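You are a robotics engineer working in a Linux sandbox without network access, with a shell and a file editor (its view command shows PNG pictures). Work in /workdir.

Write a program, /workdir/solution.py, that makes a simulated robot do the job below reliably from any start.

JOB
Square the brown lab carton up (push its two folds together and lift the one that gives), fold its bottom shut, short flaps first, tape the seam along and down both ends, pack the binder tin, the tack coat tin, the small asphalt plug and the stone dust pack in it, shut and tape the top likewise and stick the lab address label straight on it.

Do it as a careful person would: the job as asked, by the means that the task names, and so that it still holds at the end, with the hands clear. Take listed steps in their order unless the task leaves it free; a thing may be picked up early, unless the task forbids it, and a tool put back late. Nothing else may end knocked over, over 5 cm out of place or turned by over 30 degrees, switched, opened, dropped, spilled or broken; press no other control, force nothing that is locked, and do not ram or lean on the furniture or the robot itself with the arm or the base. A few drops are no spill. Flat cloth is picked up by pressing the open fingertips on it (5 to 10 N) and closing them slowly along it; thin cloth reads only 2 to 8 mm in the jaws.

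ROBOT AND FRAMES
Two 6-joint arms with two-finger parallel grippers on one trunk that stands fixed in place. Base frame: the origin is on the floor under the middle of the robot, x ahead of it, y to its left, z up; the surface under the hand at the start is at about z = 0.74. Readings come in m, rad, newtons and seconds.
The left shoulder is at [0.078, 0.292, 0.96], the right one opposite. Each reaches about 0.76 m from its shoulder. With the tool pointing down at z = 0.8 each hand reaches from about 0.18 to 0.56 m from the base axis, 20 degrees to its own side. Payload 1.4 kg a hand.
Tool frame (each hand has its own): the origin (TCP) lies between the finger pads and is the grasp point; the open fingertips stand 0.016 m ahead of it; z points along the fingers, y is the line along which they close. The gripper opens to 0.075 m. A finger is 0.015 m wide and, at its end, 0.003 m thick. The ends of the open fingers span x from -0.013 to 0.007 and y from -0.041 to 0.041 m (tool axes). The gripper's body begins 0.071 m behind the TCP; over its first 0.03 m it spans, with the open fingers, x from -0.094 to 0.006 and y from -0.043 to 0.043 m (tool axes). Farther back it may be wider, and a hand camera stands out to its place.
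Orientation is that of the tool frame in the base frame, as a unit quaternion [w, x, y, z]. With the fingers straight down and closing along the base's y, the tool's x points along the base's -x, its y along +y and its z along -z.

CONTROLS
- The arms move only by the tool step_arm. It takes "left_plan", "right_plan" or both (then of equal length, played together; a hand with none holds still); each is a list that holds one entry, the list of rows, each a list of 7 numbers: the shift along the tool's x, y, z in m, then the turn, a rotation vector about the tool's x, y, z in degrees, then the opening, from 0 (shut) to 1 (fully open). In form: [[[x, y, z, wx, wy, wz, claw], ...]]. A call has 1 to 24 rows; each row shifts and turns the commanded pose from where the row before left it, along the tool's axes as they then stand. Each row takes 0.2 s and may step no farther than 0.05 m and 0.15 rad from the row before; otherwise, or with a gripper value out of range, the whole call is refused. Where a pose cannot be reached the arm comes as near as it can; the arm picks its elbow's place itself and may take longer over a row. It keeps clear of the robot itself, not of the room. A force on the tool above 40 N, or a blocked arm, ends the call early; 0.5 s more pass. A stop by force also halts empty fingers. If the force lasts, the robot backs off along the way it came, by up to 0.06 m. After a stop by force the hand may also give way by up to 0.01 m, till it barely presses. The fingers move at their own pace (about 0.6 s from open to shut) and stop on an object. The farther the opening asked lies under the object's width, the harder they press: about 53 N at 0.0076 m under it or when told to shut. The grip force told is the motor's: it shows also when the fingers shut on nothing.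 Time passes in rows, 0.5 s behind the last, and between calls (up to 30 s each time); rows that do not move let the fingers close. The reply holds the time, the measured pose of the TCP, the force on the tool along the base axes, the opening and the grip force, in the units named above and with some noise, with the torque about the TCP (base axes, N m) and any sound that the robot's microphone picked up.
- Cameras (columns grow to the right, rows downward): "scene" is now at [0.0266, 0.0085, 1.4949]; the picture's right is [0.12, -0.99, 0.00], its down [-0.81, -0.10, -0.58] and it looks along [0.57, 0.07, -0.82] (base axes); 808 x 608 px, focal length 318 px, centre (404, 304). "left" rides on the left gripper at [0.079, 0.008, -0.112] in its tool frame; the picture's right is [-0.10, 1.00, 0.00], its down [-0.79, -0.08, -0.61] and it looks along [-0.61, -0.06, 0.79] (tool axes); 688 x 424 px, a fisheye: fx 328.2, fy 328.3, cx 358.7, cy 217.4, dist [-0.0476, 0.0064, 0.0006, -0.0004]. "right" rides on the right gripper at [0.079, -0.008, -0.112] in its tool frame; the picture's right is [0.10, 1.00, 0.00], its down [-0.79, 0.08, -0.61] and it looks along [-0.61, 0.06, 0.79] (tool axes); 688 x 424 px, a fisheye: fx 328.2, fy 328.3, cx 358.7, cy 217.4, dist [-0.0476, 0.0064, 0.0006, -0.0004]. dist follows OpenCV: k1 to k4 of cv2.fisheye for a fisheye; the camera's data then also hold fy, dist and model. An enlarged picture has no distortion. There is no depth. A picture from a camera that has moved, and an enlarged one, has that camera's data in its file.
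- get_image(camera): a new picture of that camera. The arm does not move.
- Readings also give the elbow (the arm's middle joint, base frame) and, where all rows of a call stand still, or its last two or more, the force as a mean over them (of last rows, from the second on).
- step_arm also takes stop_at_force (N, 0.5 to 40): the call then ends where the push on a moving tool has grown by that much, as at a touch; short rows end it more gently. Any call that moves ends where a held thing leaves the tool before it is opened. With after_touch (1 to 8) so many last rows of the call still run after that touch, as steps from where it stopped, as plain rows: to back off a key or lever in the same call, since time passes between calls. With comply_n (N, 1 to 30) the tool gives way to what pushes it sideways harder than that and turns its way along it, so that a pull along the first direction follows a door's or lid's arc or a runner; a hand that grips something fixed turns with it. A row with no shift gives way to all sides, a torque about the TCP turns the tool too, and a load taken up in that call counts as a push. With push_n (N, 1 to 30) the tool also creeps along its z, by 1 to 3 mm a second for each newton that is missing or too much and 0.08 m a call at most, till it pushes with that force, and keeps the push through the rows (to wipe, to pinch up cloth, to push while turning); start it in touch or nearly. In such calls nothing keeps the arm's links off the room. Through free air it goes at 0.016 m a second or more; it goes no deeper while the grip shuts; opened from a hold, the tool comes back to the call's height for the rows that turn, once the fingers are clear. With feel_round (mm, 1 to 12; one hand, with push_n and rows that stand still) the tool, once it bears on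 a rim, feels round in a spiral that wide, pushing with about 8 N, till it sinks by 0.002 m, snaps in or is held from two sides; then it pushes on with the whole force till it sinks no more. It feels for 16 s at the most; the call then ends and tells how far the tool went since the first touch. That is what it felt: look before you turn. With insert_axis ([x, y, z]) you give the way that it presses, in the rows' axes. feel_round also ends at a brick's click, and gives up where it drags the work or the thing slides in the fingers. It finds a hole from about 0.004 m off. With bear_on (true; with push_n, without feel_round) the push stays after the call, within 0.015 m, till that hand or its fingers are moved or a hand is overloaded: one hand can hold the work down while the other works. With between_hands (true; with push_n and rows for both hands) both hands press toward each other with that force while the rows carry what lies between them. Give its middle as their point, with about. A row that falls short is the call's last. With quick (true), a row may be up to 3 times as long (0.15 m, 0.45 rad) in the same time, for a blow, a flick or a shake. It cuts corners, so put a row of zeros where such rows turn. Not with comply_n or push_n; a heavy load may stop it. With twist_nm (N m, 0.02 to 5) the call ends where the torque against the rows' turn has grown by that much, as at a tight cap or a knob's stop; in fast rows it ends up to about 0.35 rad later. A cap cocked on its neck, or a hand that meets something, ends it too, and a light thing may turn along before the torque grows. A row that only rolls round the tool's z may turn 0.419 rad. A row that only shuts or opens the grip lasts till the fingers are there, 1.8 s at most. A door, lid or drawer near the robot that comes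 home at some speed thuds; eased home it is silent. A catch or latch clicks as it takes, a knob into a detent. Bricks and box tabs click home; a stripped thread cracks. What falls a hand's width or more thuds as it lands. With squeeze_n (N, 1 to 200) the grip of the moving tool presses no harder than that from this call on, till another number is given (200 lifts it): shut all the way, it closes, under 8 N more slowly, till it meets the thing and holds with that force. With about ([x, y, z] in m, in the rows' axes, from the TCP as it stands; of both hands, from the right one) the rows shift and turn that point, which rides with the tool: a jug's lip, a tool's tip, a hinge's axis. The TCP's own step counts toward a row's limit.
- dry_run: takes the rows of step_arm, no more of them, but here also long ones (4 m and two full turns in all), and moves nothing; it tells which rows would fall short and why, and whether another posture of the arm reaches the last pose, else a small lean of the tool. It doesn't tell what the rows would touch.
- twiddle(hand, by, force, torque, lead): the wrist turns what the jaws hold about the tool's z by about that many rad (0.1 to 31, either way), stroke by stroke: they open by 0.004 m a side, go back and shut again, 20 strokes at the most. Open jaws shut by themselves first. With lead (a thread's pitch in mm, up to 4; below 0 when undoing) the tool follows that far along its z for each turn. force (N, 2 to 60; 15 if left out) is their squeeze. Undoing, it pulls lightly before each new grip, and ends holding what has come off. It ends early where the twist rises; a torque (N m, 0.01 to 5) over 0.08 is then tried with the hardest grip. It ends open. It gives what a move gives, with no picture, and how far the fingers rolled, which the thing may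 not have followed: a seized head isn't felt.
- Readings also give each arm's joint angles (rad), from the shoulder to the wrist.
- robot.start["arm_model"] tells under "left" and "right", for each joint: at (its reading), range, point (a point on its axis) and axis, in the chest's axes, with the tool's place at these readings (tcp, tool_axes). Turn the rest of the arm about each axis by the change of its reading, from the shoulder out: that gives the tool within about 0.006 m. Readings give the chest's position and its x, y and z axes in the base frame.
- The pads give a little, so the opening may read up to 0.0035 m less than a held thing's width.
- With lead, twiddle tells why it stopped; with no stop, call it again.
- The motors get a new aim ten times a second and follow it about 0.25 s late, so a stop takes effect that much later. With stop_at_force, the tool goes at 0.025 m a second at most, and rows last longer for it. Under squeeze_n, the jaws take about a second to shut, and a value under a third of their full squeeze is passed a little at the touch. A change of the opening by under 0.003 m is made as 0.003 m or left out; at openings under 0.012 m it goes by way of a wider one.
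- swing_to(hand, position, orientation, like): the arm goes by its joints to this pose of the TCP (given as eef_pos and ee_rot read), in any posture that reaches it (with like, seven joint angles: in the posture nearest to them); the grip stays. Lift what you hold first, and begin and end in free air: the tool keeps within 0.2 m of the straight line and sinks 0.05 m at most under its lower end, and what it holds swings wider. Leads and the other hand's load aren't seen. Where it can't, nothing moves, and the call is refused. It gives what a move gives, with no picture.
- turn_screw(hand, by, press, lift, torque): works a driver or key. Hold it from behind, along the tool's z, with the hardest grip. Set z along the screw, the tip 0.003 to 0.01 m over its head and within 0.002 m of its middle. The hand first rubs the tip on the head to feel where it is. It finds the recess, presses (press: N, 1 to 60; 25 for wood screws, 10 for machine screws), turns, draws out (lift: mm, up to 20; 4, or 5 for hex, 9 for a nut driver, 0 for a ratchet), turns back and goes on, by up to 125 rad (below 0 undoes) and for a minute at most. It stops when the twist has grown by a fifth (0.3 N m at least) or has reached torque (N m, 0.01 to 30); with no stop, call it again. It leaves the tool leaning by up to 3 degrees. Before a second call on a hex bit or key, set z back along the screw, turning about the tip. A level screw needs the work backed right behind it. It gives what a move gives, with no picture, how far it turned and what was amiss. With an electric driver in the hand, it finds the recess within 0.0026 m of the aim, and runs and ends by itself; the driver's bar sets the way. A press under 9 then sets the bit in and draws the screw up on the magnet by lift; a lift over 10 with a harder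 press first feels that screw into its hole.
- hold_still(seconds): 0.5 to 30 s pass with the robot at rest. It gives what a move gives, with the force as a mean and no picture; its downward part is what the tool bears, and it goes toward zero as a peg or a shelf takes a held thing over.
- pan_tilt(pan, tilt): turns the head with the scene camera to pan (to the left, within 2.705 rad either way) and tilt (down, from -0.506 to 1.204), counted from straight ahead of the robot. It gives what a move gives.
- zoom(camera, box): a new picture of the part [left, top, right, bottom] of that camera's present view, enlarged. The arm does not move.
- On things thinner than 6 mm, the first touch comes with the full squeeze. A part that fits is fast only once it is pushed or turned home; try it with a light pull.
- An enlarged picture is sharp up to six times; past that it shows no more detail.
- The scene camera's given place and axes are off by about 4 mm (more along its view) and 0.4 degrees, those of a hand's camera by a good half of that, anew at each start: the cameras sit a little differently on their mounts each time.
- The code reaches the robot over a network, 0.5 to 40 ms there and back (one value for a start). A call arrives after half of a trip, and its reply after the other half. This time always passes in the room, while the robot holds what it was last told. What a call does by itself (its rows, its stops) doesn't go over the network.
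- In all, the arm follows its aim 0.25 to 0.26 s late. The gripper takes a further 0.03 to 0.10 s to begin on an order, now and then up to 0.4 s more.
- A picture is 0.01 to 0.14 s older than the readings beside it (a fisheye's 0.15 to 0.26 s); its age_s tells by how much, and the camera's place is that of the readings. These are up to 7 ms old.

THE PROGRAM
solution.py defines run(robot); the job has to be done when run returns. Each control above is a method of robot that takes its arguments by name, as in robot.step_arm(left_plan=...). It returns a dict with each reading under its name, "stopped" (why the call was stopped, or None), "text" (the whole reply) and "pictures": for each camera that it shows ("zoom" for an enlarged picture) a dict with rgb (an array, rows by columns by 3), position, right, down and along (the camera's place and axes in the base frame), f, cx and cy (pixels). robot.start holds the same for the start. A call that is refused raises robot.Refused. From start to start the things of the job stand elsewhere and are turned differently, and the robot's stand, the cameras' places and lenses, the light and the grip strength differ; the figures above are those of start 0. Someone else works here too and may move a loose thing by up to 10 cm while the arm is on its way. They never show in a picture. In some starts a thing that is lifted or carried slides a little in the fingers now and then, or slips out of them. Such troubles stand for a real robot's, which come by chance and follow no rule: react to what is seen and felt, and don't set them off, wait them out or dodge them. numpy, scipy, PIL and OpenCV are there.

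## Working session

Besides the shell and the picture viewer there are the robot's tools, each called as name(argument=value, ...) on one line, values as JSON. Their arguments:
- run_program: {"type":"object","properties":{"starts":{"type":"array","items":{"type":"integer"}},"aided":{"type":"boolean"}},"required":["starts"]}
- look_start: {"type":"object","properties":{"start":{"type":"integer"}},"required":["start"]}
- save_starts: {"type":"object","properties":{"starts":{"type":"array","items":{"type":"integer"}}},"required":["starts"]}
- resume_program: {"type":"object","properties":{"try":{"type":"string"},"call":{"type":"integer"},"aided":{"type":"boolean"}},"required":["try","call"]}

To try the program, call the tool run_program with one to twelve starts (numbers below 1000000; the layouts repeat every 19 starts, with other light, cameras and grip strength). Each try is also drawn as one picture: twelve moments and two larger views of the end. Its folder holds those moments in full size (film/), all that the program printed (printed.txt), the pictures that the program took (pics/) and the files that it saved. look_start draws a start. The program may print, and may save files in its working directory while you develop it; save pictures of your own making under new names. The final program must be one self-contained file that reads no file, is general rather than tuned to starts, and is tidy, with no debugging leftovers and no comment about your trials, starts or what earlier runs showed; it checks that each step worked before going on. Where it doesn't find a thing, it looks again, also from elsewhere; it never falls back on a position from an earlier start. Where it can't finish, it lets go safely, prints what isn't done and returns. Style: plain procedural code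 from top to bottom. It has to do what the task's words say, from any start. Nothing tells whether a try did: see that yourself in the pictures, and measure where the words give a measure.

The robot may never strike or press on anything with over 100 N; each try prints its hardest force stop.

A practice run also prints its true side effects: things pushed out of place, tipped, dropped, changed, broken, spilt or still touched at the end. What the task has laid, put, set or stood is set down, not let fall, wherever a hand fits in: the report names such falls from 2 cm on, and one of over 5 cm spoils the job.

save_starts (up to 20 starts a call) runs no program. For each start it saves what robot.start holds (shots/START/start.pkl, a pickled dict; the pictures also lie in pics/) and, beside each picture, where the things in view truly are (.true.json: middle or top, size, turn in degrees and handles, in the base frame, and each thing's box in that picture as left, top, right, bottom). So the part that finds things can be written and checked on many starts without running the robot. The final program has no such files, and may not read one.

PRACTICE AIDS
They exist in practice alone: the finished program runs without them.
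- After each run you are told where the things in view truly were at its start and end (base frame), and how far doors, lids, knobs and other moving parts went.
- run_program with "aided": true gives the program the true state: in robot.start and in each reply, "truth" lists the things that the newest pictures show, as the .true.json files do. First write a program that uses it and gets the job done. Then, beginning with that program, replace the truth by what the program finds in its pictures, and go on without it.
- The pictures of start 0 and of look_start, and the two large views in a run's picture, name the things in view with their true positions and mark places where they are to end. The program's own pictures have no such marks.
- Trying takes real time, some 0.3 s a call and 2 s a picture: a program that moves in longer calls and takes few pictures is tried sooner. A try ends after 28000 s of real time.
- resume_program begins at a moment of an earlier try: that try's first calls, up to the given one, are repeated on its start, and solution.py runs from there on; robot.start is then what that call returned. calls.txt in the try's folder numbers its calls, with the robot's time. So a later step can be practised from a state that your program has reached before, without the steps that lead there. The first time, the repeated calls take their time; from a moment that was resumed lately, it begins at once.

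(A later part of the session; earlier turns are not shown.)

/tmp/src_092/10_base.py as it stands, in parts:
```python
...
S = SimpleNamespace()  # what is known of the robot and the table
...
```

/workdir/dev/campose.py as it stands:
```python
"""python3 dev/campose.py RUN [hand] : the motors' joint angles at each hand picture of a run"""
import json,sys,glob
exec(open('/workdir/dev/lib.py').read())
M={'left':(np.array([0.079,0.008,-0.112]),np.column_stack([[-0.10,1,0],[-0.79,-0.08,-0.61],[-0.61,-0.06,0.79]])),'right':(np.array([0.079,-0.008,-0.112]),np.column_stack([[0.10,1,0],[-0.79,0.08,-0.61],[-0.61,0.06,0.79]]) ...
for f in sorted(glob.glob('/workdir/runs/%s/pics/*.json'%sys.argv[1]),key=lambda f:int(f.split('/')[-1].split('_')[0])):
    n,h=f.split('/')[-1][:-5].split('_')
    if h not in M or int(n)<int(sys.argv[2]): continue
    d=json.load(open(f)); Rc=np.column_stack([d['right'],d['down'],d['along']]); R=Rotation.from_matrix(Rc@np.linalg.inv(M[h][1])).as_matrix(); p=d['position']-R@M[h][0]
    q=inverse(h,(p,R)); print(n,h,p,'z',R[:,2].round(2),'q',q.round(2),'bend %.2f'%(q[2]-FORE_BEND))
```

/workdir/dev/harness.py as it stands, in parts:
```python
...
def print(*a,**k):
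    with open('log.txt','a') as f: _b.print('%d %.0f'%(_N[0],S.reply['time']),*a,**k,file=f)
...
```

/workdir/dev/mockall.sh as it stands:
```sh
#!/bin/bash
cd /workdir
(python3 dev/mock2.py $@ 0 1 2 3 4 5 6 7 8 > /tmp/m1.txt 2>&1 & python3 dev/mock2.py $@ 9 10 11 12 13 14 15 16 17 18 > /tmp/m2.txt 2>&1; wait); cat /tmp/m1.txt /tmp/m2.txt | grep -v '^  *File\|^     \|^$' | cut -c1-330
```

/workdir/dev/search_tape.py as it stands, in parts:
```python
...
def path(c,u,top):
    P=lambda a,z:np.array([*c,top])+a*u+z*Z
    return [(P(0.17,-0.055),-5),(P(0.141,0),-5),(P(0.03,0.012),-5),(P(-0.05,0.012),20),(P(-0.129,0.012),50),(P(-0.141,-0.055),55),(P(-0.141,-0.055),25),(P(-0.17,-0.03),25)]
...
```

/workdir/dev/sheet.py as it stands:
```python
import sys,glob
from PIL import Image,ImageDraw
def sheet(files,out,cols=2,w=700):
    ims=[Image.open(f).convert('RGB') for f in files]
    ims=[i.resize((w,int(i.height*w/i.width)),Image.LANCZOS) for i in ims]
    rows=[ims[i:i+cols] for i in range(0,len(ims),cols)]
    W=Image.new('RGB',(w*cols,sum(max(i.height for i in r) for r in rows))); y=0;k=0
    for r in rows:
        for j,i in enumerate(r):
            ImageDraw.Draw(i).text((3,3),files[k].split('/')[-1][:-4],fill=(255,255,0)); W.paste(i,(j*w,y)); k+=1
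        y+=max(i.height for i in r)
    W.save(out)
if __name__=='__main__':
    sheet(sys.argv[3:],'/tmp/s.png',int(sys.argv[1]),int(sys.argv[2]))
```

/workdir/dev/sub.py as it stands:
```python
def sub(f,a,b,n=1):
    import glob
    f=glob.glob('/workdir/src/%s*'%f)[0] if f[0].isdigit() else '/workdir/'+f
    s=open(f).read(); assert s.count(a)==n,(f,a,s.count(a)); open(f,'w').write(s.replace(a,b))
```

```bash
cd /workdir; python3 - <<'E'
import re
for r in ('195','198','201'):
    L=[l.split() for l in open(f'runs/092_start{r}/calls.txt')]
    print(r,[(L[i-1][0],L[i-1][1]) for i in range(1,len(L)-1) if L[i][3]=='swing_to' and L[i+1][3]=='swing_to' and L[i-1][3]=='step_arm'][:60])
E
```

```text
195 [('4', '4.9'), ('58', '61.0'), ('61', '67.7'), ('105', '117.4'), ('170', '207.8'), ('182', '258.9'), ('196', '290.1'), ('208', '308.7'), ('219', '341.2'), ('229', '369.9'), ('236', '386.9'), ('241', '397.8'), ('253', '429.5'), ('265', '450.4'), ('337', '605.2'), ('348', '633.6'), ('360', '663.1'), ('468', '808.2'), ('594', '1003.7'), ('604', '1032.7'), ('614', '1064.1'), ('626', '1085.2'), ('700', '1242.6'), ('751', '1337.8')]
198 [('4', '5.8'), ('59', '55.0'), ('62', '61.9'), ('106', '113.9'), ('200', '241.8'), ('212', '293.6'), ('227', '328.4'), ('239', '348.9'), ('250', '381.8'), ('260', '410.9'), ('270', '442.3'), ('282', '462.6'), ('354', '618.8'), ('366', '647.3'), ('377', '675.8'), ('588', '985.0'), ('598', '1014.1'), ('608', '1045.3'), ('620', '1065.3'), ('698', '1226.2'), ('766', '1343.1')]
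201 [('4', '6.7'), ('59', '60.4'), ('106', '121.1'), ('154', '182.7'), ('166', '234.0'), ('180', '264.9'), ('193', '286.2'), ('204', '318.8'), ('214', '347.7'), ('224', '379.1'), ('236', '399.4'), ('332', '598.4'), ('497', '940.7'), ('508', '969.2'), ('519', '997.9'), ('744', '1327.7'), ('754', '1356.9'), ('764', '1388.0'), ('776', '1409.0'), ('850', '1566.0'), ('899', '1663.7')]
```

View /workdir/runs/092_start201/film.png

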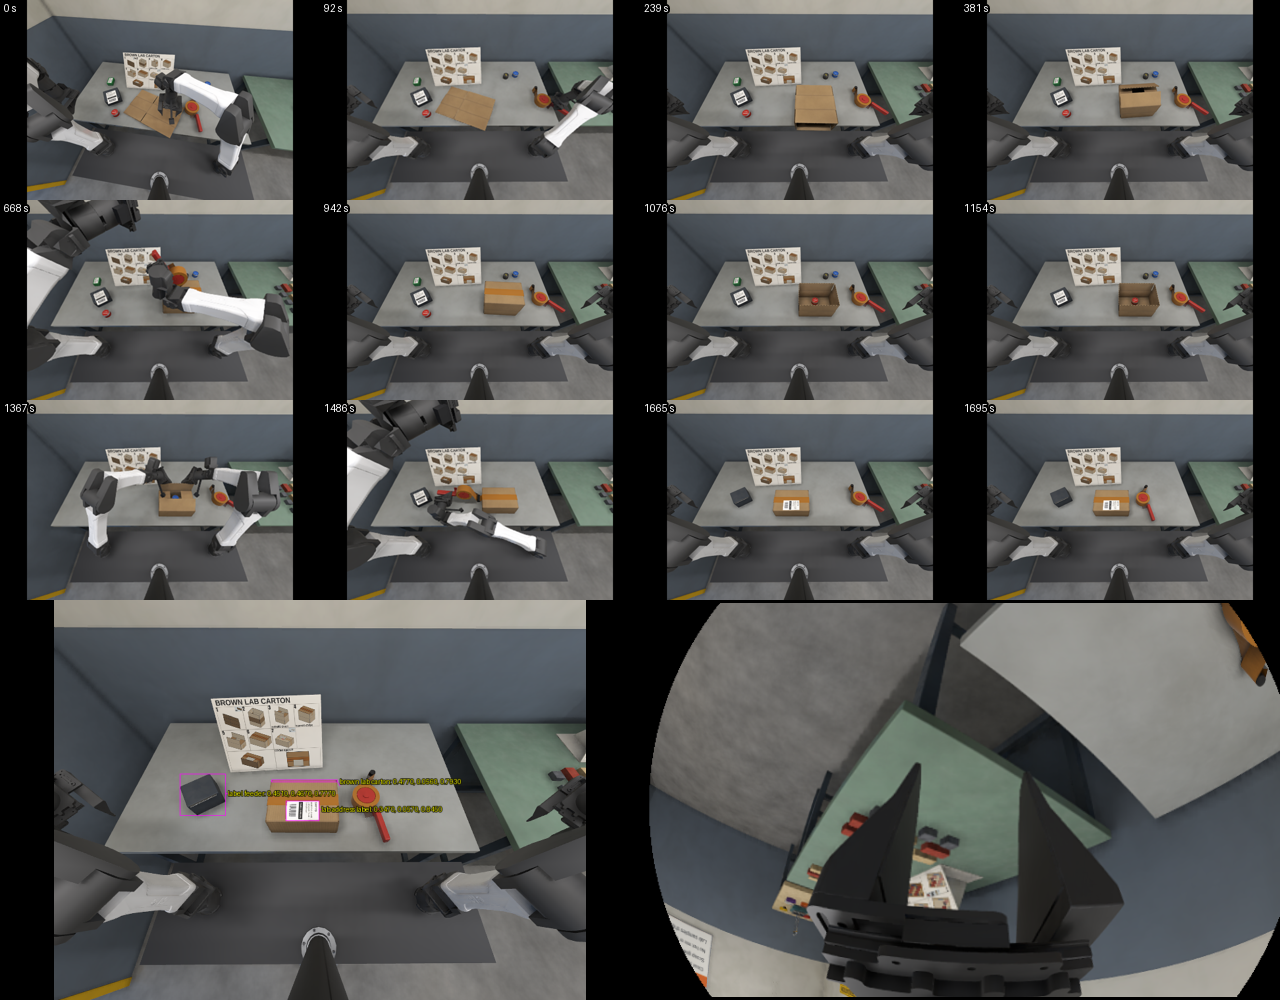

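```bash
cd /workdir; python3 - <<'E'
import sys; sys.path.insert(0,'dev')
from sub import sub
sub('90','''    S.robot, S.reply, S.heard, S.things, S.gun_home, S.pinches = robot, robot.start, "", {}, None, []
''','''    S.robot, S.reply, S.heard, S.failures = robot, robot.start, "", 0
    S.things, S.gun_home, S.pinches = {}, None, []
''')
E
dev/mockall.sh -q > /tmp/mq.txt; cat /tmp/mq.txt; python3 dev/campose.py 092_start201 200 | grep left | head -12 | cut -c1-60
```

```text
    settle({hand: moved(goal, 0.012 * Z)}, 0.002)
    ~~~~~~^^^^^^^^^^^^^^^^^^^^^^^^^^^^^^^^^^^^^^^
    raise Trouble("a hand is held up")
Trouble: a hand is held up
== 0: t=535 calls=218 pics=56 cpu=6.8 
   choose put the stone dust pack down 5 
    settle({hand: moved(goal, 0.012 * Z)}, 0.002)
    ~~~~~~^^^^^^^^^^^^^^^^^^^^^^^^^^^^^^^^^^^^^^^
    raise Trouble("a hand is held up")
Trouble: a hand is held up
== 1: t=1210 calls=525 pics=118 cpu=15.5 
== 2: t=1241 calls=551 pics=119 cpu=14.2 
== 3: t=1203 calls=524 pics=117 cpu=14.4 
    settle({hand: moved(goal, 0.012 * Z)}, 0.002)
    ~~~~~~^^^^^^^^^^^^^^^^^^^^^^^^^^^^^^^^^^^^^^^
    raise Trouble("a hand is held up")
Trouble: a hand is held up
== 4: t=1202 calls=521 pics=116 cpu=14.2 
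== 5: t=1180 calls=510 pics=114 cpu=13.1 
    settle({hand: moved(goal, 0.012 * Z)}, 0.002)
    ~~~~~~^^^^^^^^^^^^^^^^^^^^^^^^^^^^^^^^^^^^^^^
    raise Trouble("a hand is held up")
Trouble: a hand is held up
== 6: t=496 calls=198 pics=53 cpu=5.5 
    settle({hand: moved(goal, 0.012 * Z)}, 0.002)
    ~~~~~~^^^^^^^^^^^^^^^^^^^^^^^^^^^^^^^^^^^^^^^
    raise Trouble("a hand is held up")
Trouble: a hand is held up
== 7: t=499 calls=198 pics=53 cpu=5.5 
   choose pinch the label 7 
    settle({hand: moved(goal, 0.012 * Z)}, 0.002)
    ~~~~~~^^^^^^^^^^^^^^^^^^^^^^^^^^^^^^^^^^^^^^^
    raise Trouble("a hand is held up")
Trouble: a hand is held up
== 8: t=1264 calls=552 pics=120 cpu=14.4 
    settle({hand: moved(goal, 0.012 * Z)}, 0.002)
    ~~~~~~^^^^^^^^^^^^^^^^^^^^^^^^^^^^^^^^^^^^^^^
    raise Trouble("a hand is held up")
Trouble: a hand is held up
== 9: t=492 calls=197 pics=53 cpu=6.1 
== 10: t=1222 calls=538 pics=118 cpu=13.5 
   choose put the stone dust pack down 7 
== 11: t=1201 calls=522 pics=117 cpu=19.8 
== 12: t=1241 calls=546 pics=120 cpu=14.9 
== 13: t=1226 calls=538 pics=118 cpu=14.0 
   choose carry the carton 6 
   choose carry the carton 5 
    settle({hand: moved(goal, 0.012 * Z)}, 0.002)
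    ~~~~~~^^^^^^^^^^^^^^^^^^^^^^^^^^^^^^^^^^^^^^^
    raise Trouble("a hand is held up")
Trouble: a hand is held up
== 14: t=1238 calls=541 pics=118 cpu=17.9 
   choose put the stone dust pack down 7 
    settle({hand: moved(goal, 0.012 * Z)}, 0.002)
    ~~~~~~^^^^^^^^^^^^^^^^^^^^^^^^^^^^^^^^^^^^^^^
    raise Trouble("a hand is held up")
Trouble: a hand is held up
== 15: t=1218 calls=525 pics=118 cpu=19.6 
   choose put the binder tin down 7 
    settle({hand: moved(goal, 0.012 * Z)}, 0.002)
    ~~~~~~^^^^^^^^^^^^^^^^^^^^^^^^^^^^^^^^^^^^^^^
    raise Trouble("a hand is held up")
Trouble: a hand is held up
== 16: t=1196 calls=518 pics=116 cpu=15.1 
   choose put the stone dust pack down 7 
   choose carry the carton 6 
    settle({hand: moved(goal, 0.012 * Z)}, 0.002)
    ~~~~~~^^^^^^^^^^^^^^^^^^^^^^^^^^^^^^^^^^^^^^^
    raise Trouble("a hand is held up")
Trouble: a hand is held up
== 17: t=1194 calls=506 pics=114 cpu=16.8 
== 18: t=1208 calls=524 pics=116 cpu=13.3 
342 left [0.377 0.092 0.917] z [ 0.03 -0.99 -0.16] q [-0.13 
346 left [0.38  0.081 1.017] z [ 0.51 -0.6  -0.62] q [-0.63 
354 left [0.376 0.089 0.917] z [ 0.04 -0.99 -0.17] q [-0.14 
357 left [0.381 0.08  1.018] z [ 0.51 -0.6  -0.62] q [-0.63 
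446 left [0.369 0.09  0.914] z [ 0.06 -0.98 -0.17] q [-0.14 
449 left [0.375 0.08  1.018] z [ 0.52 -0.59 -0.62] q [-0.65 
457 left [0.372 0.09  0.917] z [ 0.06 -0.98 -0.17] q [-0.14 
460 left [0.375 0.079 1.017] z [ 0.52 -0.59 -0.62] q [-0.65 
538 left [0.371 0.083 0.917] z [ 0.04 -0.99 -0.17] q [-0.16 
575 left [0.309 0.399 0.841] z [ 0.27  0.06 -0.96] q [ 0.4  
631 left [0.59  0.575 0.841] z [ 0.84 -0.04 -0.55] q [ 0.6  
892 left [0.375 0.089 0.933] z [ 0.54 -0.57 -0.62] q [-0.64 
```

```bash
cd /workdir; echo "def burden(hand,q): return np.zeros(6)" >> dev/mock_stubs.py; P=runs/092_start201/pics; python3 dev/sheet.py 3 600 $P/342_left.png $P/346_left.png $P/446_left.png $P/449_left.png $P/538_left.png $P/892_left.png; dev/mockall.sh -q > /tmp/mq.txt; cat /tmp/mq.txt
```

```text
   choose put the binder tin down 6 
   choose put the stone dust pack down 6 
== 0: t=1253 calls=529 pics=122 cpu=15.7 
   choose put the stone dust pack down 5 
== 1: t=1202 calls=508 pics=119 cpu=12.8 
== 2: t=1225 calls=528 pics=119 cpu=12.9 
== 3: t=1187 calls=501 pics=117 cpu=12.7 
== 4: t=1194 calls=504 pics=117 cpu=12.2 
== 5: t=1164 calls=488 pics=114 cpu=11.3 
   choose put the binder tin down 7 
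   choose put the stone dust pack down 6 
   choose put the small asphalt plug down 7 
== 6: t=1214 calls=508 pics=119 cpu=16.0 
   choose put the stone dust pack down 7 
== 7: t=1225 calls=516 pics=118 cpu=16.4 
   choose pinch the label 7 
== 8: t=1256 calls=535 pics=121 cpu=13.8 
   choose put the binder tin down 8 
   choose put the stone dust pack down 6 
== 9: t=1187 calls=500 pics=117 cpu=15.0 
== 10: t=1205 calls=514 pics=118 cpu=11.2 
   choose put the stone dust pack down 7 
== 11: t=1185 calls=499 pics=117 cpu=18.7 
== 12: t=1224 calls=524 pics=120 cpu=13.0 
== 13: t=1210 calls=516 pics=118 cpu=11.4 
   choose carry the carton 6 
   choose carry the carton 5 
== 14: t=1229 calls=523 pics=119 cpu=16.3 
   choose put the stone dust pack down 7 
== 15: t=1210 calls=508 pics=119 cpu=18.6 
   choose put the binder tin down 7 
== 16: t=1187 calls=502 pics=117 cpu=13.6 
   choose put the stone dust pack down 7 
   choose carry the carton 6 
== 17: t=1187 calls=491 pics=115 cpu=15.1 
== 18: t=1192 calls=502 pics=116 cpu=12.2 
```

View /tmp/s.png

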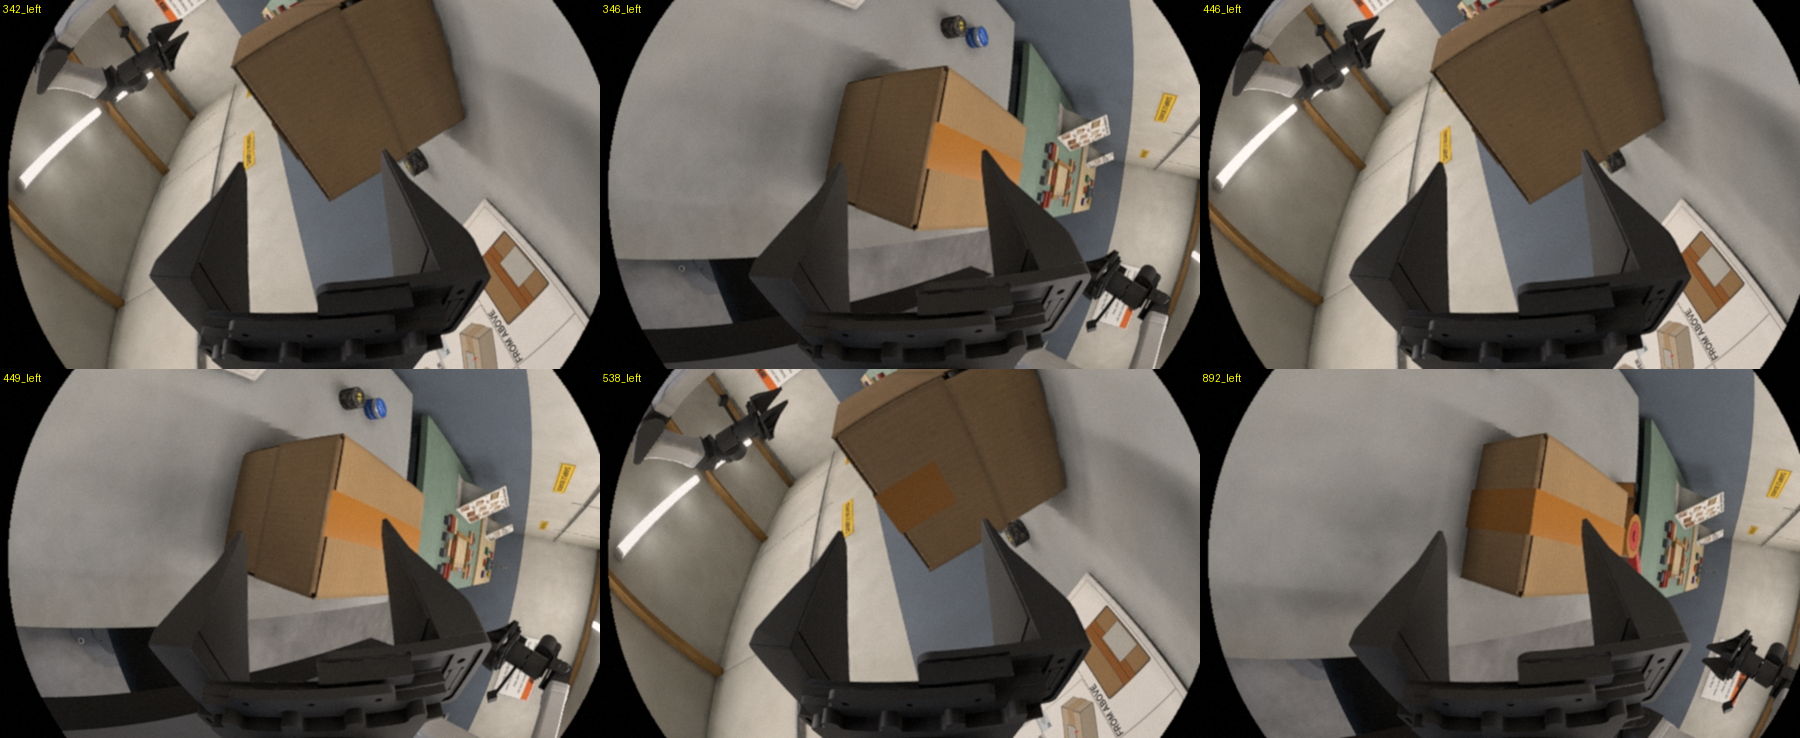

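```bash
cd /workdir; ls; wc -l src/*; cat dev/build.sh; ls -d tries/* 2>/dev/null | tail -5; ls | tail -5
```

```text
__pycache__
dev
pics
runs
shots
solution.py
src
start0
   220 src/10_base.py
   137 src/20_shapes.py
   128 src/24_room.py
   155 src/26_motion.py
   181 src/30_pictures.py
   239 src/40_finding.py
   139 src/50_calibrate.py
   235 src/60_handling.py
   156 src/65_squaring.py
   130 src/70_turning.py
   217 src/75_closing.py
   163 src/80_packing.py
   117 src/85_label.py
    59 src/90_run.py
  2276 total
#!/bin/bash
# build.sh        -> self-contained solution.py
# build.sh dev X  -> the same with dev/harness.py appended (X = python lines to add)
cd /workdir; cat src/[0-9]*.py > solution.py
if [ "$1" = dev ]; then { echo; echo "$2"; cat dev/harness.py; } >> solution.py; fi
python3 -m py_compile solution.py && wc -l solution.py
runs
shots
solution.py
src
start0
```

```bash
cd /workdir; dev/build.sh; cp -r src /tmp/src_094; ls runs | tail -5; cat src/75_closing.py
```

```text
2276 solution.py
092_start200
092_start201
093_start191
093_start194
093_start196
# ---------------------------------------------------------------- folding the flaps

def set_flaps(**angles):
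    carton = S.things["carton"]
    note("carton", changed(carton, upper=tuple(angles.get(name, old) for name, old in zip(("left", "right", "near", "far"), carton.upper))))


def fold_short_flaps():
    """Both at once and far into the carton, so that they spring back to level."""
    centre, u, _ = frame()
    hinges = {hand: centre - side * LONG / 2 * u + (WALL / 2 - BOARD) * Z for hand, side in SIDE.items()}

    def fingers(angle, force=0.0, off=0.0, steep=78):
        poses = {}
        for hand, side in SIDE.items():
            along, out = cos(angle) * Z + sin(angle) * side * u, sin(angle) * Z - cos(angle) * side * u
            R = leaning(side * u, -Z, np.interp(angle, (0, 110, 150), (40, 60, steep))) @ rot(Z, 180)
            touch = hinges[hand] + np.interp(angle, (90, 150), (0.06, 0.048)) * along + (0.003 + off) * out
            poses[hand] = pushing(hand, tip_at(touch, R, TIP_EDGE), -force * out, touch)
        return poses

    travel(fingers(0, off=0.03), 0.0)
    move(together(*(fingers(angle, np.interp(angle, (30, 120), (0, 6))) for angle in (*range(0, 131, 10), 137))))
    wait(8)
    reached = [(tip(hand) - hinges[hand]) @ np.column_stack([Z, side * u]) for hand, side in SIDE.items()]
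    move(together(*(fingers(angle, steep=68) for angle in range(130, 59, -10))))
    move(together({hand: moved(pose, 0.05 * Z) for hand, pose in fingers(60).items()}), 0.015)
    if min(heading(way) % 360 for way in reached) < 135:
        raise Trouble("the short flaps did not go down far enough")
    note("carton", changed(S.things["carton"], fold=90.0))
    set_flaps(left=90, right=90)


def fold_long_flap(name):
    """Both hands bear on the flap's edge and roll it down; it springs back half the way."""
    carton = see_carton()
    centre, u, v = frame()
    inward = v if name == "near" else -v
    hinge = centre + WALL / 2 * Z - (SHORT + BOARD) / 2 * inward
    pitch, bearing = (-2, np.array([-0.02, 0.005, -0.013])) if name == "near" else (28, np.array([0.01, 0.012, -0.028]))

    def fingers(angle, force=0.0, up=0.0):
        poses, slant = {}, min(8, 90 - angle)
        for hand, side in SIDE.items():
            touch = hinge + FLAP * (cos(angle) * Z + sin(angle) * inward) + up * Z - 0.055 * side * u
            rest = tip_at(touch, rot(v, -50 * side) @ tool(carton.yaw + 90, pitch), bearing * (1, side, 1))
            poses[hand] = pushing(hand, rest, force * (sin(slant) * inward - cos(slant) * Z), touch)
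        return poses

    travel(fingers(0, up=0.035), 0.0)
    move(together(fingers(0), fingers(0, 6)), 0.008)
    move(together(*(fingers(angle, 8) for angle in np.linspace(0, 90, 13)[1:])), 0.007)
    wait(6)
    short = min(tip(hand)[2] - tip_of(flat)[2] for hand, flat in fingers(90).items())
    move(together(fingers(90), *(fingers(angle, up=0.012) for angle in (80, 70, 60, 50)), fingers(40, up=0.04)), 0.015)
    if short > 0.025:
        set_flaps(left=60, right=60)
        raise Trouble(f"the {name} long flap did not go down")
    set_flaps(**{name: 50})


def fold_flaps():
    bring_carton(work_places)
    if min(S.things["carton"].upper[:2]) < 90:
        fold_short_flaps()
    for k, name in ((2, "near"), (3, "far")):
        if S.things["carton"].upper[k] < 50:
            park()
            fold_long_flap(name)


# ---------------------------------------------------------------- taping

ROLLER_RADIUS = 0.013
CANT = 2.5  # the loaded wrist rides higher than it is aimed, and the tape sticks only under a level roller
ABOVE = forward("left", np.array([-0.55, -0.15, 1.35, 0.3, -0.2, 1.5]))  # clear of the gun's way


def roller_in_hand():
    load = S.held["right"]
    return load.grasp[1].T @ (level(load.thing.at, GUN_Z) + rot(Z, load.thing.yaw) @ GUN_ROLLER - load.grasp[0])


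def gun_pose(point, yaw, lead, force=np.zeros(3)):
    """The right hand's aim for the roller to be at a point, the handle leading it leftward by an angle."""
    load, u = S.held["right"], toward(yaw)
    R = rot(u, -CANT) @ axes(sin(lead) * u - cos(lead) * Z, toward(yaw + 90)) @ tool(load.thing.yaw - 180).T @ load.grasp[1]
    return pushing("right", (point - R @ roller_in_hand(), R), force, point)


def taped(picture, start, end, across):
    """Whether a strip of the carton has tape on it, which is far less blue than the card on either side."""
    points = np.linspace(start, end, 16)[:, None] + np.array([-0.048, -0.011, 0.011, 0.048])[:, None] * across
    logs = np.log(sample(picture, cv2.GaussianBlur(picture.rgb.astype(np.float32), (0, 0), 1.5), points) + 4)
    warm, seen = logs[..., 0] - logs[..., 2], sample(picture, 1 - hidden(picture), points) > 0
    tape, card = warm[:, 1:3][seen[:, 1:3]], warm[:, ::3][seen[:, ::3]]
    return min(len(tape), len(card)) > 7 and np.mean(tape > np.median(card) + 0.22) > 0.85


def check_tape():
    """The head looks at the seam, and each hand at its end of the carton."""
    park()
    carton = S.things["carton"]
    see_carton(changed(carton, upper=SHUT), changed(carton, upper=(90, 90, 50, 50)))
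    centre, u, v = frame()
    middle = centre + (WALL / 2 + BOARD) * Z
    if not taped(close_up(middle, 0.16), middle - 0.115 * u, middle + 0.115 * u, v):
        raise Trouble("the seam is not taped all along")
    note("carton", changed(S.things["carton"], upper=SHUT))
    for hand, side in SIDE.items():
        edge = centre + WALL / 2 * Z - side * (LONG / 2 + BOARD) * u
        stops = viewpoints(hand, edge - 0.025 * Z, unit(0.7 * Z - side * u - 0.3 * v), 0.2, 0.3)
        for stop in islice((stop for stop in stops if side * (stop[0] + stop[1] @ LENS - edge) @ u < -0.1), 2):
            travel({hand: stop}, OPEN)
            wait(0.5)
            if taped(photo(hand), edge - 0.008 * Z, edge - 0.04 * Z, v):
                break
        else:
            raise Trouble(f"the tape does not run down the {hand} end")


def hold_long_flaps():
    """A left finger on each long flap keeps the seam shut. Gives the hand's pose without the push."""
    centre, u, _ = frame()
    rest = choose([tip_at(centre + (WALL / 2 + BOARD) * Z - back * u, leaning(u, -Z, lean) @ rot(Z, 180))
                   for back, lean in ((0.06, 55), (0.07, 50), (0.075, 44))],
                  lambda rest: [freedom("left", moved(rest, 0.075 * Z))], "hold the long flaps", 0.03)
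    travel({"left": moved(rest, 0.075 * Z)}, OPEN)
    for height, force in ((0.035, 0), (0.03, 10), (0.015, 14), (0, 15)):
        move({"left": [pushing("left", moved(rest, height * Z), -force * Z)]}, 0.008)
    if pose("left")[0][2] > rest[0][2] + 0.012:
        raise Trouble("the long flaps do not shut")
    return rest


def tape_seam():
    """Up the right wall, along the seam and down the left wall; then the tape is drawn over the blade."""
    if S.things["carton"].upper == SHUT:  # a pass that was broken off may have done it
        with suppress(Trouble):
            return check_tape()
    locate("gun")
    bring_carton(taping_places, 0.014)
    take_gun(taping_grasp(S.things["gun"]))
    regauge_gun(on_table=True)
    lift("right")
    rest = hold_long_flaps()
    resting = S.things["carton"]
    carton = see_carton(changed(resting, upper=SHUT))
    note("carton", changed(carton, upper=resting.upper))
    centre, u, v = frame()
    top, wall = WALL / 2 + BOARD + ROLLER_RADIUS, LONG / 2 + BOARD + ROLLER_RADIUS

    def gun(along, height, lead, force=np.zeros(3)):
        return gun_pose(centre + along * u + height * Z - 0.002 * v, carton.yaw, lead, force)

    def press(along, height, lead):
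        return gun(along + 0.002, top + height, lead, 6 * u - 0.5 * Z)

    def reached():
        p, R = pose("right")
        return (p + R @ roller_in_hand() - centre) @ u

    def roll(step, *stops):
        move({"right": list(stops)}, step, 0.05)
        check_load("right")

    def brace(style, up=0.0, force=0.0):
        point = centre + (WALL / 2 + BOARD + up) * Z + style[0] * u + style[1] * v
        return pushing("left", tip_at(point, tool(heading(point - base("left")), 27, 103, style[2])), -force * (Z + u / 4))

    def measures(option):
        drop, lead, *style = option
        for right in (gun(-0.152, top - 0.043, lead), gun(-0.165, top - 0.08, lead - drop)):
            yield room("right", right, obstacles(["carton"])) + 0.008
        for left, right in product((brace(style, 0, 8.8), brace(style, 0.03)),
                                   (gun(-0.157, top - 0.021, lead), press(0.004 - wall, -0.076, lead - drop))):
            yield min(between_arms({"left": left, "right": right}, loads=False), 0.4 * freedom("left", left))
        yield between_arms({"left": brace(style), "right": gun(-0.15, top - 0.021, lead)}) + 0.01

    drop, lead, *style = choose(product((0, 7, 14), (85, 92, 98), (-0.02, -0.045, 0), (-0.012, -0.035, 0.035), (-20, -10)),
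                                measures, "tape the left wall", 0.025)
    halfway = choose((0.02, 0.03, 0.04, 0.05), lambda along: [between_arms(
        {"left": S.aim["left"], "right": gun(along, top, -5, -9 * Z - u)}, loads=False)], "tape the seam", -0.004, -0.012)
    travel({"right": gun(wall + 0.035, -0.014, -5)})
    regauge_gun()
    S.heard = ""
    roll(0.006, gun(wall + 0.02, -0.014, -5), gun(wall, -0.014, -5, -4 * u))
    roll(0.004, gun(wall, 0.031, -5, 0.5 * Z - 4 * u), gun(wall - 0.004, top, -5, 0.5 * Z - 1.5 * u))
    if "rip" not in S.heard:
        raise Trouble("the tape did not stick to the carton")
    roll(0.005, gun(0.114, top + 0.005, -5))
    regauge_gun()
    roll(0.005, gun(0.11, top, -5, -8 * Z))
    roll(0.006, gun(halfway, top, -5, -9 * Z - u))
    note("carton", carton)
    move({"left": [moved(rest, 0.01 * Z), moved(rest, 0.06 * Z - 0.05 * u)]}, 0.012)
    travel({"left": ABOVE}, 0.0)
    regauge_gun()
    roll(0.008, gun(-0.04, top, 35, -8 * Z - u))
    roll(0.008, gun(-0.105, top, 85, -6 * Z))
    roll(0.004, gun(-0.15, top - 0.003, lead, -3.5 * Z))
    roll(0.004, gun(-0.157, top - 0.021, lead))
    travel({"left": brace(style, 0.03)})
    move({"left": [brace(style), brace(style, 0, 8.8)]}, 0.008)
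    regauge_gun()
    roll(0.004, gun(-0.152, top - 0.043, lead))
    roll(0.004, press(0.004 - wall, -0.043, lead))
    felt = np.clip(reached(), -wall, 0.02 - wall)
    roll(0.004, press(felt, -0.043, lead), press(felt, -0.076, lead - drop))
    roll(0.006, gun(-0.165, top - 0.08, lead - drop))
    move({"left": [brace(style, 0.03)]})
    park("left")
    roll(0.012, gun(-0.175, 0.01, 35), gun(-0.17, 0.11, 22))
    roll(0.018, gun(0.1, 0.11, 0))
    regauge_gun()
    put_down("right", S.held["right"].thing)
    check_tape()
```

```bash
cd /workdir; cat dev/harness.py; cat src/90_run.py
```

```text
import pickle as _pickle, time as _time, os as _os, sys as _sys, builtins as _b, traceback as _tb
np.set_printoptions(precision=3,suppress=True,linewidth=220)
_G=globals(); TRACE=_G.get('TRACE',()); RESUME=_G.get('RESUME'); LAST=_G.get('LAST',99); ONLY=_G.get('ONLY')
_N=[0]; _TRUTH={}
def print(*a,**k):
    with open('log.txt','a') as f: _b.print('%d %.0f'%(_N[0],S.reply['time']),*a,**k,file=f)
_solve=solve_errors
def solve_errors(reference,pictures):
    _pickle.dump((reference,pictures,S.things,S.overview,S.table,_TRUTH),open('calib.pkl','wb'))
    r=_solve(reference,pictures); print('solved',len(r[2]),(r[0]['scene']*1000).round(1),*[(np.degrees(r[0][h][:6]).round(1),(r[0][h][6:]*1000).round(0)) for h in SIDE])
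    return r
_ask=ask
def ask(control,**kw):
    r=_ask(control,**kw); _N[0]+=1
    if control=='step_arm' and len(S.sent)==2 and not r.get('stopped'):
        for h in SIDE:
            if np.linalg.norm(S.aim[h][0]-PARK[h][0])<0.005 and h+'_plan' in kw and len(kw[h+'_plan'][0])<24 and np.linalg.norm(d:=read_pose(r,h)[0]-S.sent[h][0])>0.012: print('  !! drift',h,(d*1000).round())
    if 'left_eef_pos' in r and len(S.sent)==2:
        with open('rec.pkl','ab') as f: _pickle.dump(dict(n=_N[0],control=control,rows={h:len(kw[h+'_plan'][0]) for h in SIDE if h+'_plan' in kw},where=[(f.name,f.lineno) for f in _tb.extract_stack() if f.name not in('ask','play','run','attempt','<module>')][-5:],
            sent=dict(S.sent),aim=dict(S.aim),pose={h:pose(h) for h in SIDE},read={h:read_pose(r,h) for h in SIDE},force={h:r[h+'_force'] for h in SIDE},width={h:width(h) for h in SIDE},
            text=[l for l in r['text'].split('\n') if not l.startswith(('left_','right_','time','chest','head pan'))],truth=r.get('truth')),f)
    for t in r.get('truth') or []: _TRUTH[t['name']]=dict(t,n=_N[0])
    h=[l for l in r['text'].split('\n') if l.startswith('heard')]
    if any('thud' in l for l in h): print('  !!',*h)
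    if r.get('stopped') and 'stop_at_force' not in kw: print('  !! stopped',r['stopped'])
    return r
def _t(n,age=3):
    t=_TRUTH.get(n); return t if t and t['n']>=_N[0]-age else None
def _g(p):
    """truth -> the program's frame"""
    p=np.array(p,float); a,d=getattr(S,'gauge',(0,np.zeros(2))); return rot(Z,a)@p+[*d,0]
_find=find_things
def find_things():
    _find(); P=[(th.at,_TRUTH[_NAME.get(n,n)]['centre'][:2]) for n,th in S.things.items() if n in LOOKS and _NAME.get(n,n) in _TRUTH]
    if len(P)>2:
        A,B=np.array(P).transpose(1,0,2); a,b=A-A.mean(0),B-B.mean(0); ang=np.degrees(np.arctan2((b[:,0]*a[:,1]-b[:,1]*a[:,0]).sum(),(a*b).sum()))
        S.gauge=(ang,A.mean(0)-rot(Z,ang)[:2,:2]@B.mean(0)); print('  gauge %.2f'%ang,((A.mean(0)-B.mean(0))*1000).round(1),[((x-_g([*y,0])[:2])*1000).round().tolist() for x,y in P])
def _carton():
    g=lambda n:_t(('brown lab carton '+n).strip()); l,r,f,b=g('left wall'),g('right wall'),g(''),g('back wall'); s=''; c=yaw=None
    if l and r:
        l,r=np.array(l['centre']),np.array(r['centre']); c=(l+r)/2; yaw=heading(r-l)
    elif f and b: c=(np.array(f['centre'])+b['centre'])/2; yaw=f['yaw']
    elif f and (l or r):
        w=l or r; yaw=f['yaw']; c=np.array(w['centre'])+(1 if l else -1)*0.127*toward(yaw)
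    a=lambda n:'%.0f'%g(n)['now'] if g(n) else '-'
    s='wall %s bot %s top %s'%(a('left wall') if g('left wall') else a('right wall'),*[','.join(a(f'{n} {e} flap') for n in('left','right','back','front')) for e in('bottom','top')])
    if l is not None and r is not None: s='L%s R%s '%(_g(l),_g(r))*('carry_carton' in FINE)+s
    return (None,None,s) if c is None else (_g(c),yaw+getattr(S,'gauge',[0])[0],s)
_NAME={'gun':'red tape gun','label':'lab address label','feeder':'label feeder'}
def _err(name,th):
    t=_t(_NAME.get(name,name))
    if not t or not th: return '%s %s'%(name,None if not th else th.at.round(3))
    return '%s err %s %s'%(name,((th.at-_g(t['centre'])[:2])*1000).round(1),'%.1f'%((th.yaw-t['yaw']-90*(name=='label')+90)%180-90) if name in('gun','label',PACK) else '')
_match=match; _M=[None]; _MS=[]
def match(*a,**k):
    _M[0]=_match(*a,**k); _MS.append(_M[0]); return _M[0]
_see=see_carton
def see_carton(*a,**k):
    try: th=_see(*a,**k)
    except Trouble: print('  see_carton failed',max(_MS[-max(1,len(a)):],key=lambda m:m.score),_carton()); raise
    c,yaw,s=_carton()
    print('  carton',th.stance,th.at.round(3),'%.1f fold %.1f'%(th.yaw,th.fold),'share %.2f'%max(_MS[-max(1,len(a)):],key=lambda m:m.score).share,*(('err',((th.at-c[:2])*1000).round(1),'%.1f'%((th.yaw-yaw+90)%180-90)) if c is not None else ()),s); return th
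_refine=refine
def refine(name,picture,guess):
    th=_refine(name,picture,guess)
    if picture.camera!='scene': _pickle.dump((name,changed(picture,rgb=cv2.imencode('.png',picture.rgb)[1]),guess,_state(),{k:v for k,v in S.reply.items() if k!='pictures'},_t(_NAME.get(name,name))),open('spot%d.pkl'%_N[0],'wb'))
    if picture is not S.overview: print('  seen',picture.camera,_err(name,th),'share %.2f vis %.2f'%(_M[0].share,_M[0].visible))
    return th
_regauge=regauge_gun
def regauge_gun(*a,**k):
    g=S.held['right'].grasp
    _regauge(*a,**k); h=S.held['right'].grasp; t=_t('red tape gun',1)
    print('  regauge',(g[1].T@(h[0]-g[0])*1000).round(1),'%.1f'%np.degrees(rotvec(g[1].T@h[1])[1]),t and 't%s'%t['tilt'],S.heard[-25:])
_taped=taped
def taped(picture,*a):
    ok=_taped(picture,*a); print('  taped',picture.camera,ok)
    cv2.imwrite('tail_%04d_%s_%s.png'%(_N[0],picture.camera,ok),aimed(picture,(a[0]+a[1])/2,0.14,200).rgb[...,::-1].astype(np.uint8)); return ok
_choose=choose
def brief(o):
    if isinstance(o,SimpleNamespace): return '(%.2f %.2f %.0f)'%(*o.at[:2],o.yaw)
    if isinstance(o,np.ndarray): return str(o.round(3)) if o.ndim==1 else 'z'+str(o[:,2].round(2))
    if isinstance(o,(tuple,list)): return '['+' '.join(map(brief,o))+']'
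    return str(o)
def choose(options,measure,what,*a):
    o=_choose(options,measure,what,*a); print('  choose',what,brief(o),'%.0f'%(1000*min(measure(o)))); return o
_play=play
FINE=_G.get('FINE',{})
def play(paths,**k):
    fine=[FINE[f.name] for f in _tb.extract_stack() if f.name in FINE]; n=max(map(len,paths.values()))
    if fine and n>fine[0] and not any(f.name in('travel','park') for f in _tb.extract_stack()):
        for i in range(0,n,fine[0]): play({h:p[i:i+fine[0]] or p[-1:] for h,p in paths.items()},**k)
        return
    try: r=_play(paths,**k)
    except Trouble:
        print('  !! at',[(f.name,f.lineno) for f in _tb.extract_stack()][-4:-1],*[(h,tip(h),S.reply[h+'_force']) for h in SIDE]); ask('get_image',camera='scene'); raise
    st=[f for f in _tb.extract_stack() if f.name in TRACE]
    if st and not any(f.name in('travel','park') for f in _tb.extract_stack()):
        if _G.get('ZOOM'): cv2.imwrite('z%04d.png'%_N[0],close_up(np.array(_G['ZOOM'][:3]),_G['ZOOM'][3]).rgb[...,::-1])
        else: ask('get_image',camera='scene')
        c,yaw,s=_carton(); o=''
        for h in paths:
            p,R=pose(h); o+=' %s tip %s off %s F %s w %.3f'%(h[0],tip(h),((p-S.aim[h][0])*1000).round(0),np.round(S.reply[h+'_force']),width(h))
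            if st[-1].name=='carry_carton': o=o[:o.rindex(' off')]+' y%.0f F%.0f'%(R[1,1]*100,S.reply[h+'_force'][1])
            if S.held[h] and (t:=_t(_NAME.get(S.held[h].name,S.held[h].name))): o+=' %s %s y%s t%s'%(S.held[h].name[:3],_g(t['centre']),t['yaw'],t['tilt'])
        if 'label' in st[-1].name and (t:=_t('lab address label',1)): s='lab %s y%.1f t%s %s'%(_g(t['centre']),t['yaw']+S.gauge[0],t['tilt'],t['foot_top_z'])
        print('   ',st[-1].name[:6],st[-1].lineno,o,'|',None if c is None else c.round(3),None if yaw is None else round(yaw,1),s,S.heard[-30:].replace('heard: ',''))
    return r
def _tails(tag):
    park(); see_carton(); centre,u,v=frame(); pics={}
    for hand,side in SIDE.items():
        target=centre-side*LONG/2*u+0.02*Z
        stop=next(viewpoints(hand,target,unit(-side*u+0.8*Z-0.3*v),0.2,0.3),None)
        if stop: travel({hand:stop}); wait(0.5); pics[hand]=aimed(photo(hand),target,0.12,300); cv2.imwrite('tail_%s_%s.png'%(tag,hand),pics[hand].rgb[...,::-1].astype(np.uint8))
    _pickle.dump((pics,S.things['carton']),open('tail_%s.pkl'%tag,'wb')); park()
def _state(): return {k:v for k,v in vars(S).items() if k not in('robot','reply')}
def run(robot):
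    first=0
    global RESUME
    if isinstance(RESUME,list):
        def _when(r):
            n=_pickle.load(open('/workdir/runs/%s/ckpt%d.pkl'%r,'rb'))['calls']
            return next(float(l.split()[1]) for l in open('/workdir/runs/%s/calls.txt'%r[0]) if l.split()[0]==str(n))
        RESUME=min(RESUME,key=lambda r:abs(_when(r)-robot.start['time']))
    if RESUME:
        vars(S).update(_pickle.load(open('/workdir/runs/%s/ckpt%d.pkl'%RESUME,'rb'))); S.robot,S.reply=robot,robot.start; first=RESUME[1]; _N[0]=S.calls
    else: begin(robot)
    steps=list(enumerate(STEPS))[first:LAST+1] if not ONLY else [(n,STEPS[n] if isinstance(n,int) else n) for n in ONLY if not isinstance(n,int) or n>=first]
    for k,(number,(what,step,*arguments)) in enumerate(steps):
        number=number if isinstance(number,int) else 50+k
        S.calls=_N[0]; _pickle.dump(_state(),open('ckpt%d.pkl'%number,'wb')); print('== step',number,what,'cpu %.0f'%_time.process_time())
        try: ok=attempt(_G[step.__name__] if not isinstance(step,str) else _G[step],*arguments)
        except Exception: print(_tb.format_exc()); _b.print('CRASH in',what); return
        if ok and what.startswith('tape') and _G.get('TAILS'):
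            try: _tails(what.split()[-1])
            except Exception: print(_tb.format_exc())
        if not ok: print('FAILED',what); _b.print('FAILED',what); return
    S.calls=_N[0]; _pickle.dump(_state(),open('ckpt%d.pkl'%(number+1),'wb')); print('== end')
    park(); ask('get_image',camera='scene'); print(_carton())
# ---------------------------------------------------------------- the job

def begin(robot):
    vars(S).clear()
    S.robot, S.reply, S.heard, S.failures = robot, robot.start, "", 0
    S.things, S.gun_home, S.pinches = {}, None, []
    S.error = {"scene": np.zeros(6), "left": np.zeros(15), "right": np.zeros(15)}
    S.grey = {camera: np.full(3, 140.0) for camera in S.error}
    S.held, S.claw, S.sent, S.aim = dict.fromkeys(SIDE), dict.fromkeys(SIDE, OPEN), {}, {}
    take_stock()
    ask("pan_tilt", pan=0.0, tilt=1.05)


def attempt(step, *arguments):
    """Try a step until it works, eight times at most."""
    for S.failures in range(8):
        try:
            step(*arguments)
            return True
        except (Trouble, S.robot.Refused) as trouble:
            print(f"{step.__name__}: {trouble}")
        for _ in range(3):
            try:
                withdraw()
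                break
            except (Trouble, S.robot.Refused) as trouble:
                print(f"withdraw: {trouble}")
    return False


STEPS = [("look at the table", look_round),
         ("calibrate the arms", calibrate),
         ("find the things", find_things),
         ("move the tape gun aside", stage_gun),
         ("slide the flat carton into place", drag_flat_carton),
         *((f"keep the {name} within reach", keep_in_reach, name) for name in ITEMS),
         ("square the carton up", square_carton),
         ("stand it bottom up", turn_carton, "on flaps"),
         ("fold its bottom shut", fold_flaps),
         ("tape its bottom", tape_seam),
         ("turn it over", turn_carton, "upright"),
         *((f"pack the {name}", pack, name) for name in SLOTS),
         ("fold its top shut", fold_flaps),
         ("tape its top", tape_seam),
         ("stick the label on it", stick_label),
         ("put the tape gun back", return_gun)]


def run(robot):
    begin(robot)
    undone = [what for what, *_ in STEPS]
    for what, step, *arguments in STEPS:
        if attempt(step, *arguments):
            undone.remove(what)
        elif step is not stick_label:
            break
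    attempt(let_go)
    if undone:
        print("Not done:", "; ".join(undone))
```

```bash
cd /workdir; dev/build.sh dev "LAST=21"
```

```text
2416 solution.py
```

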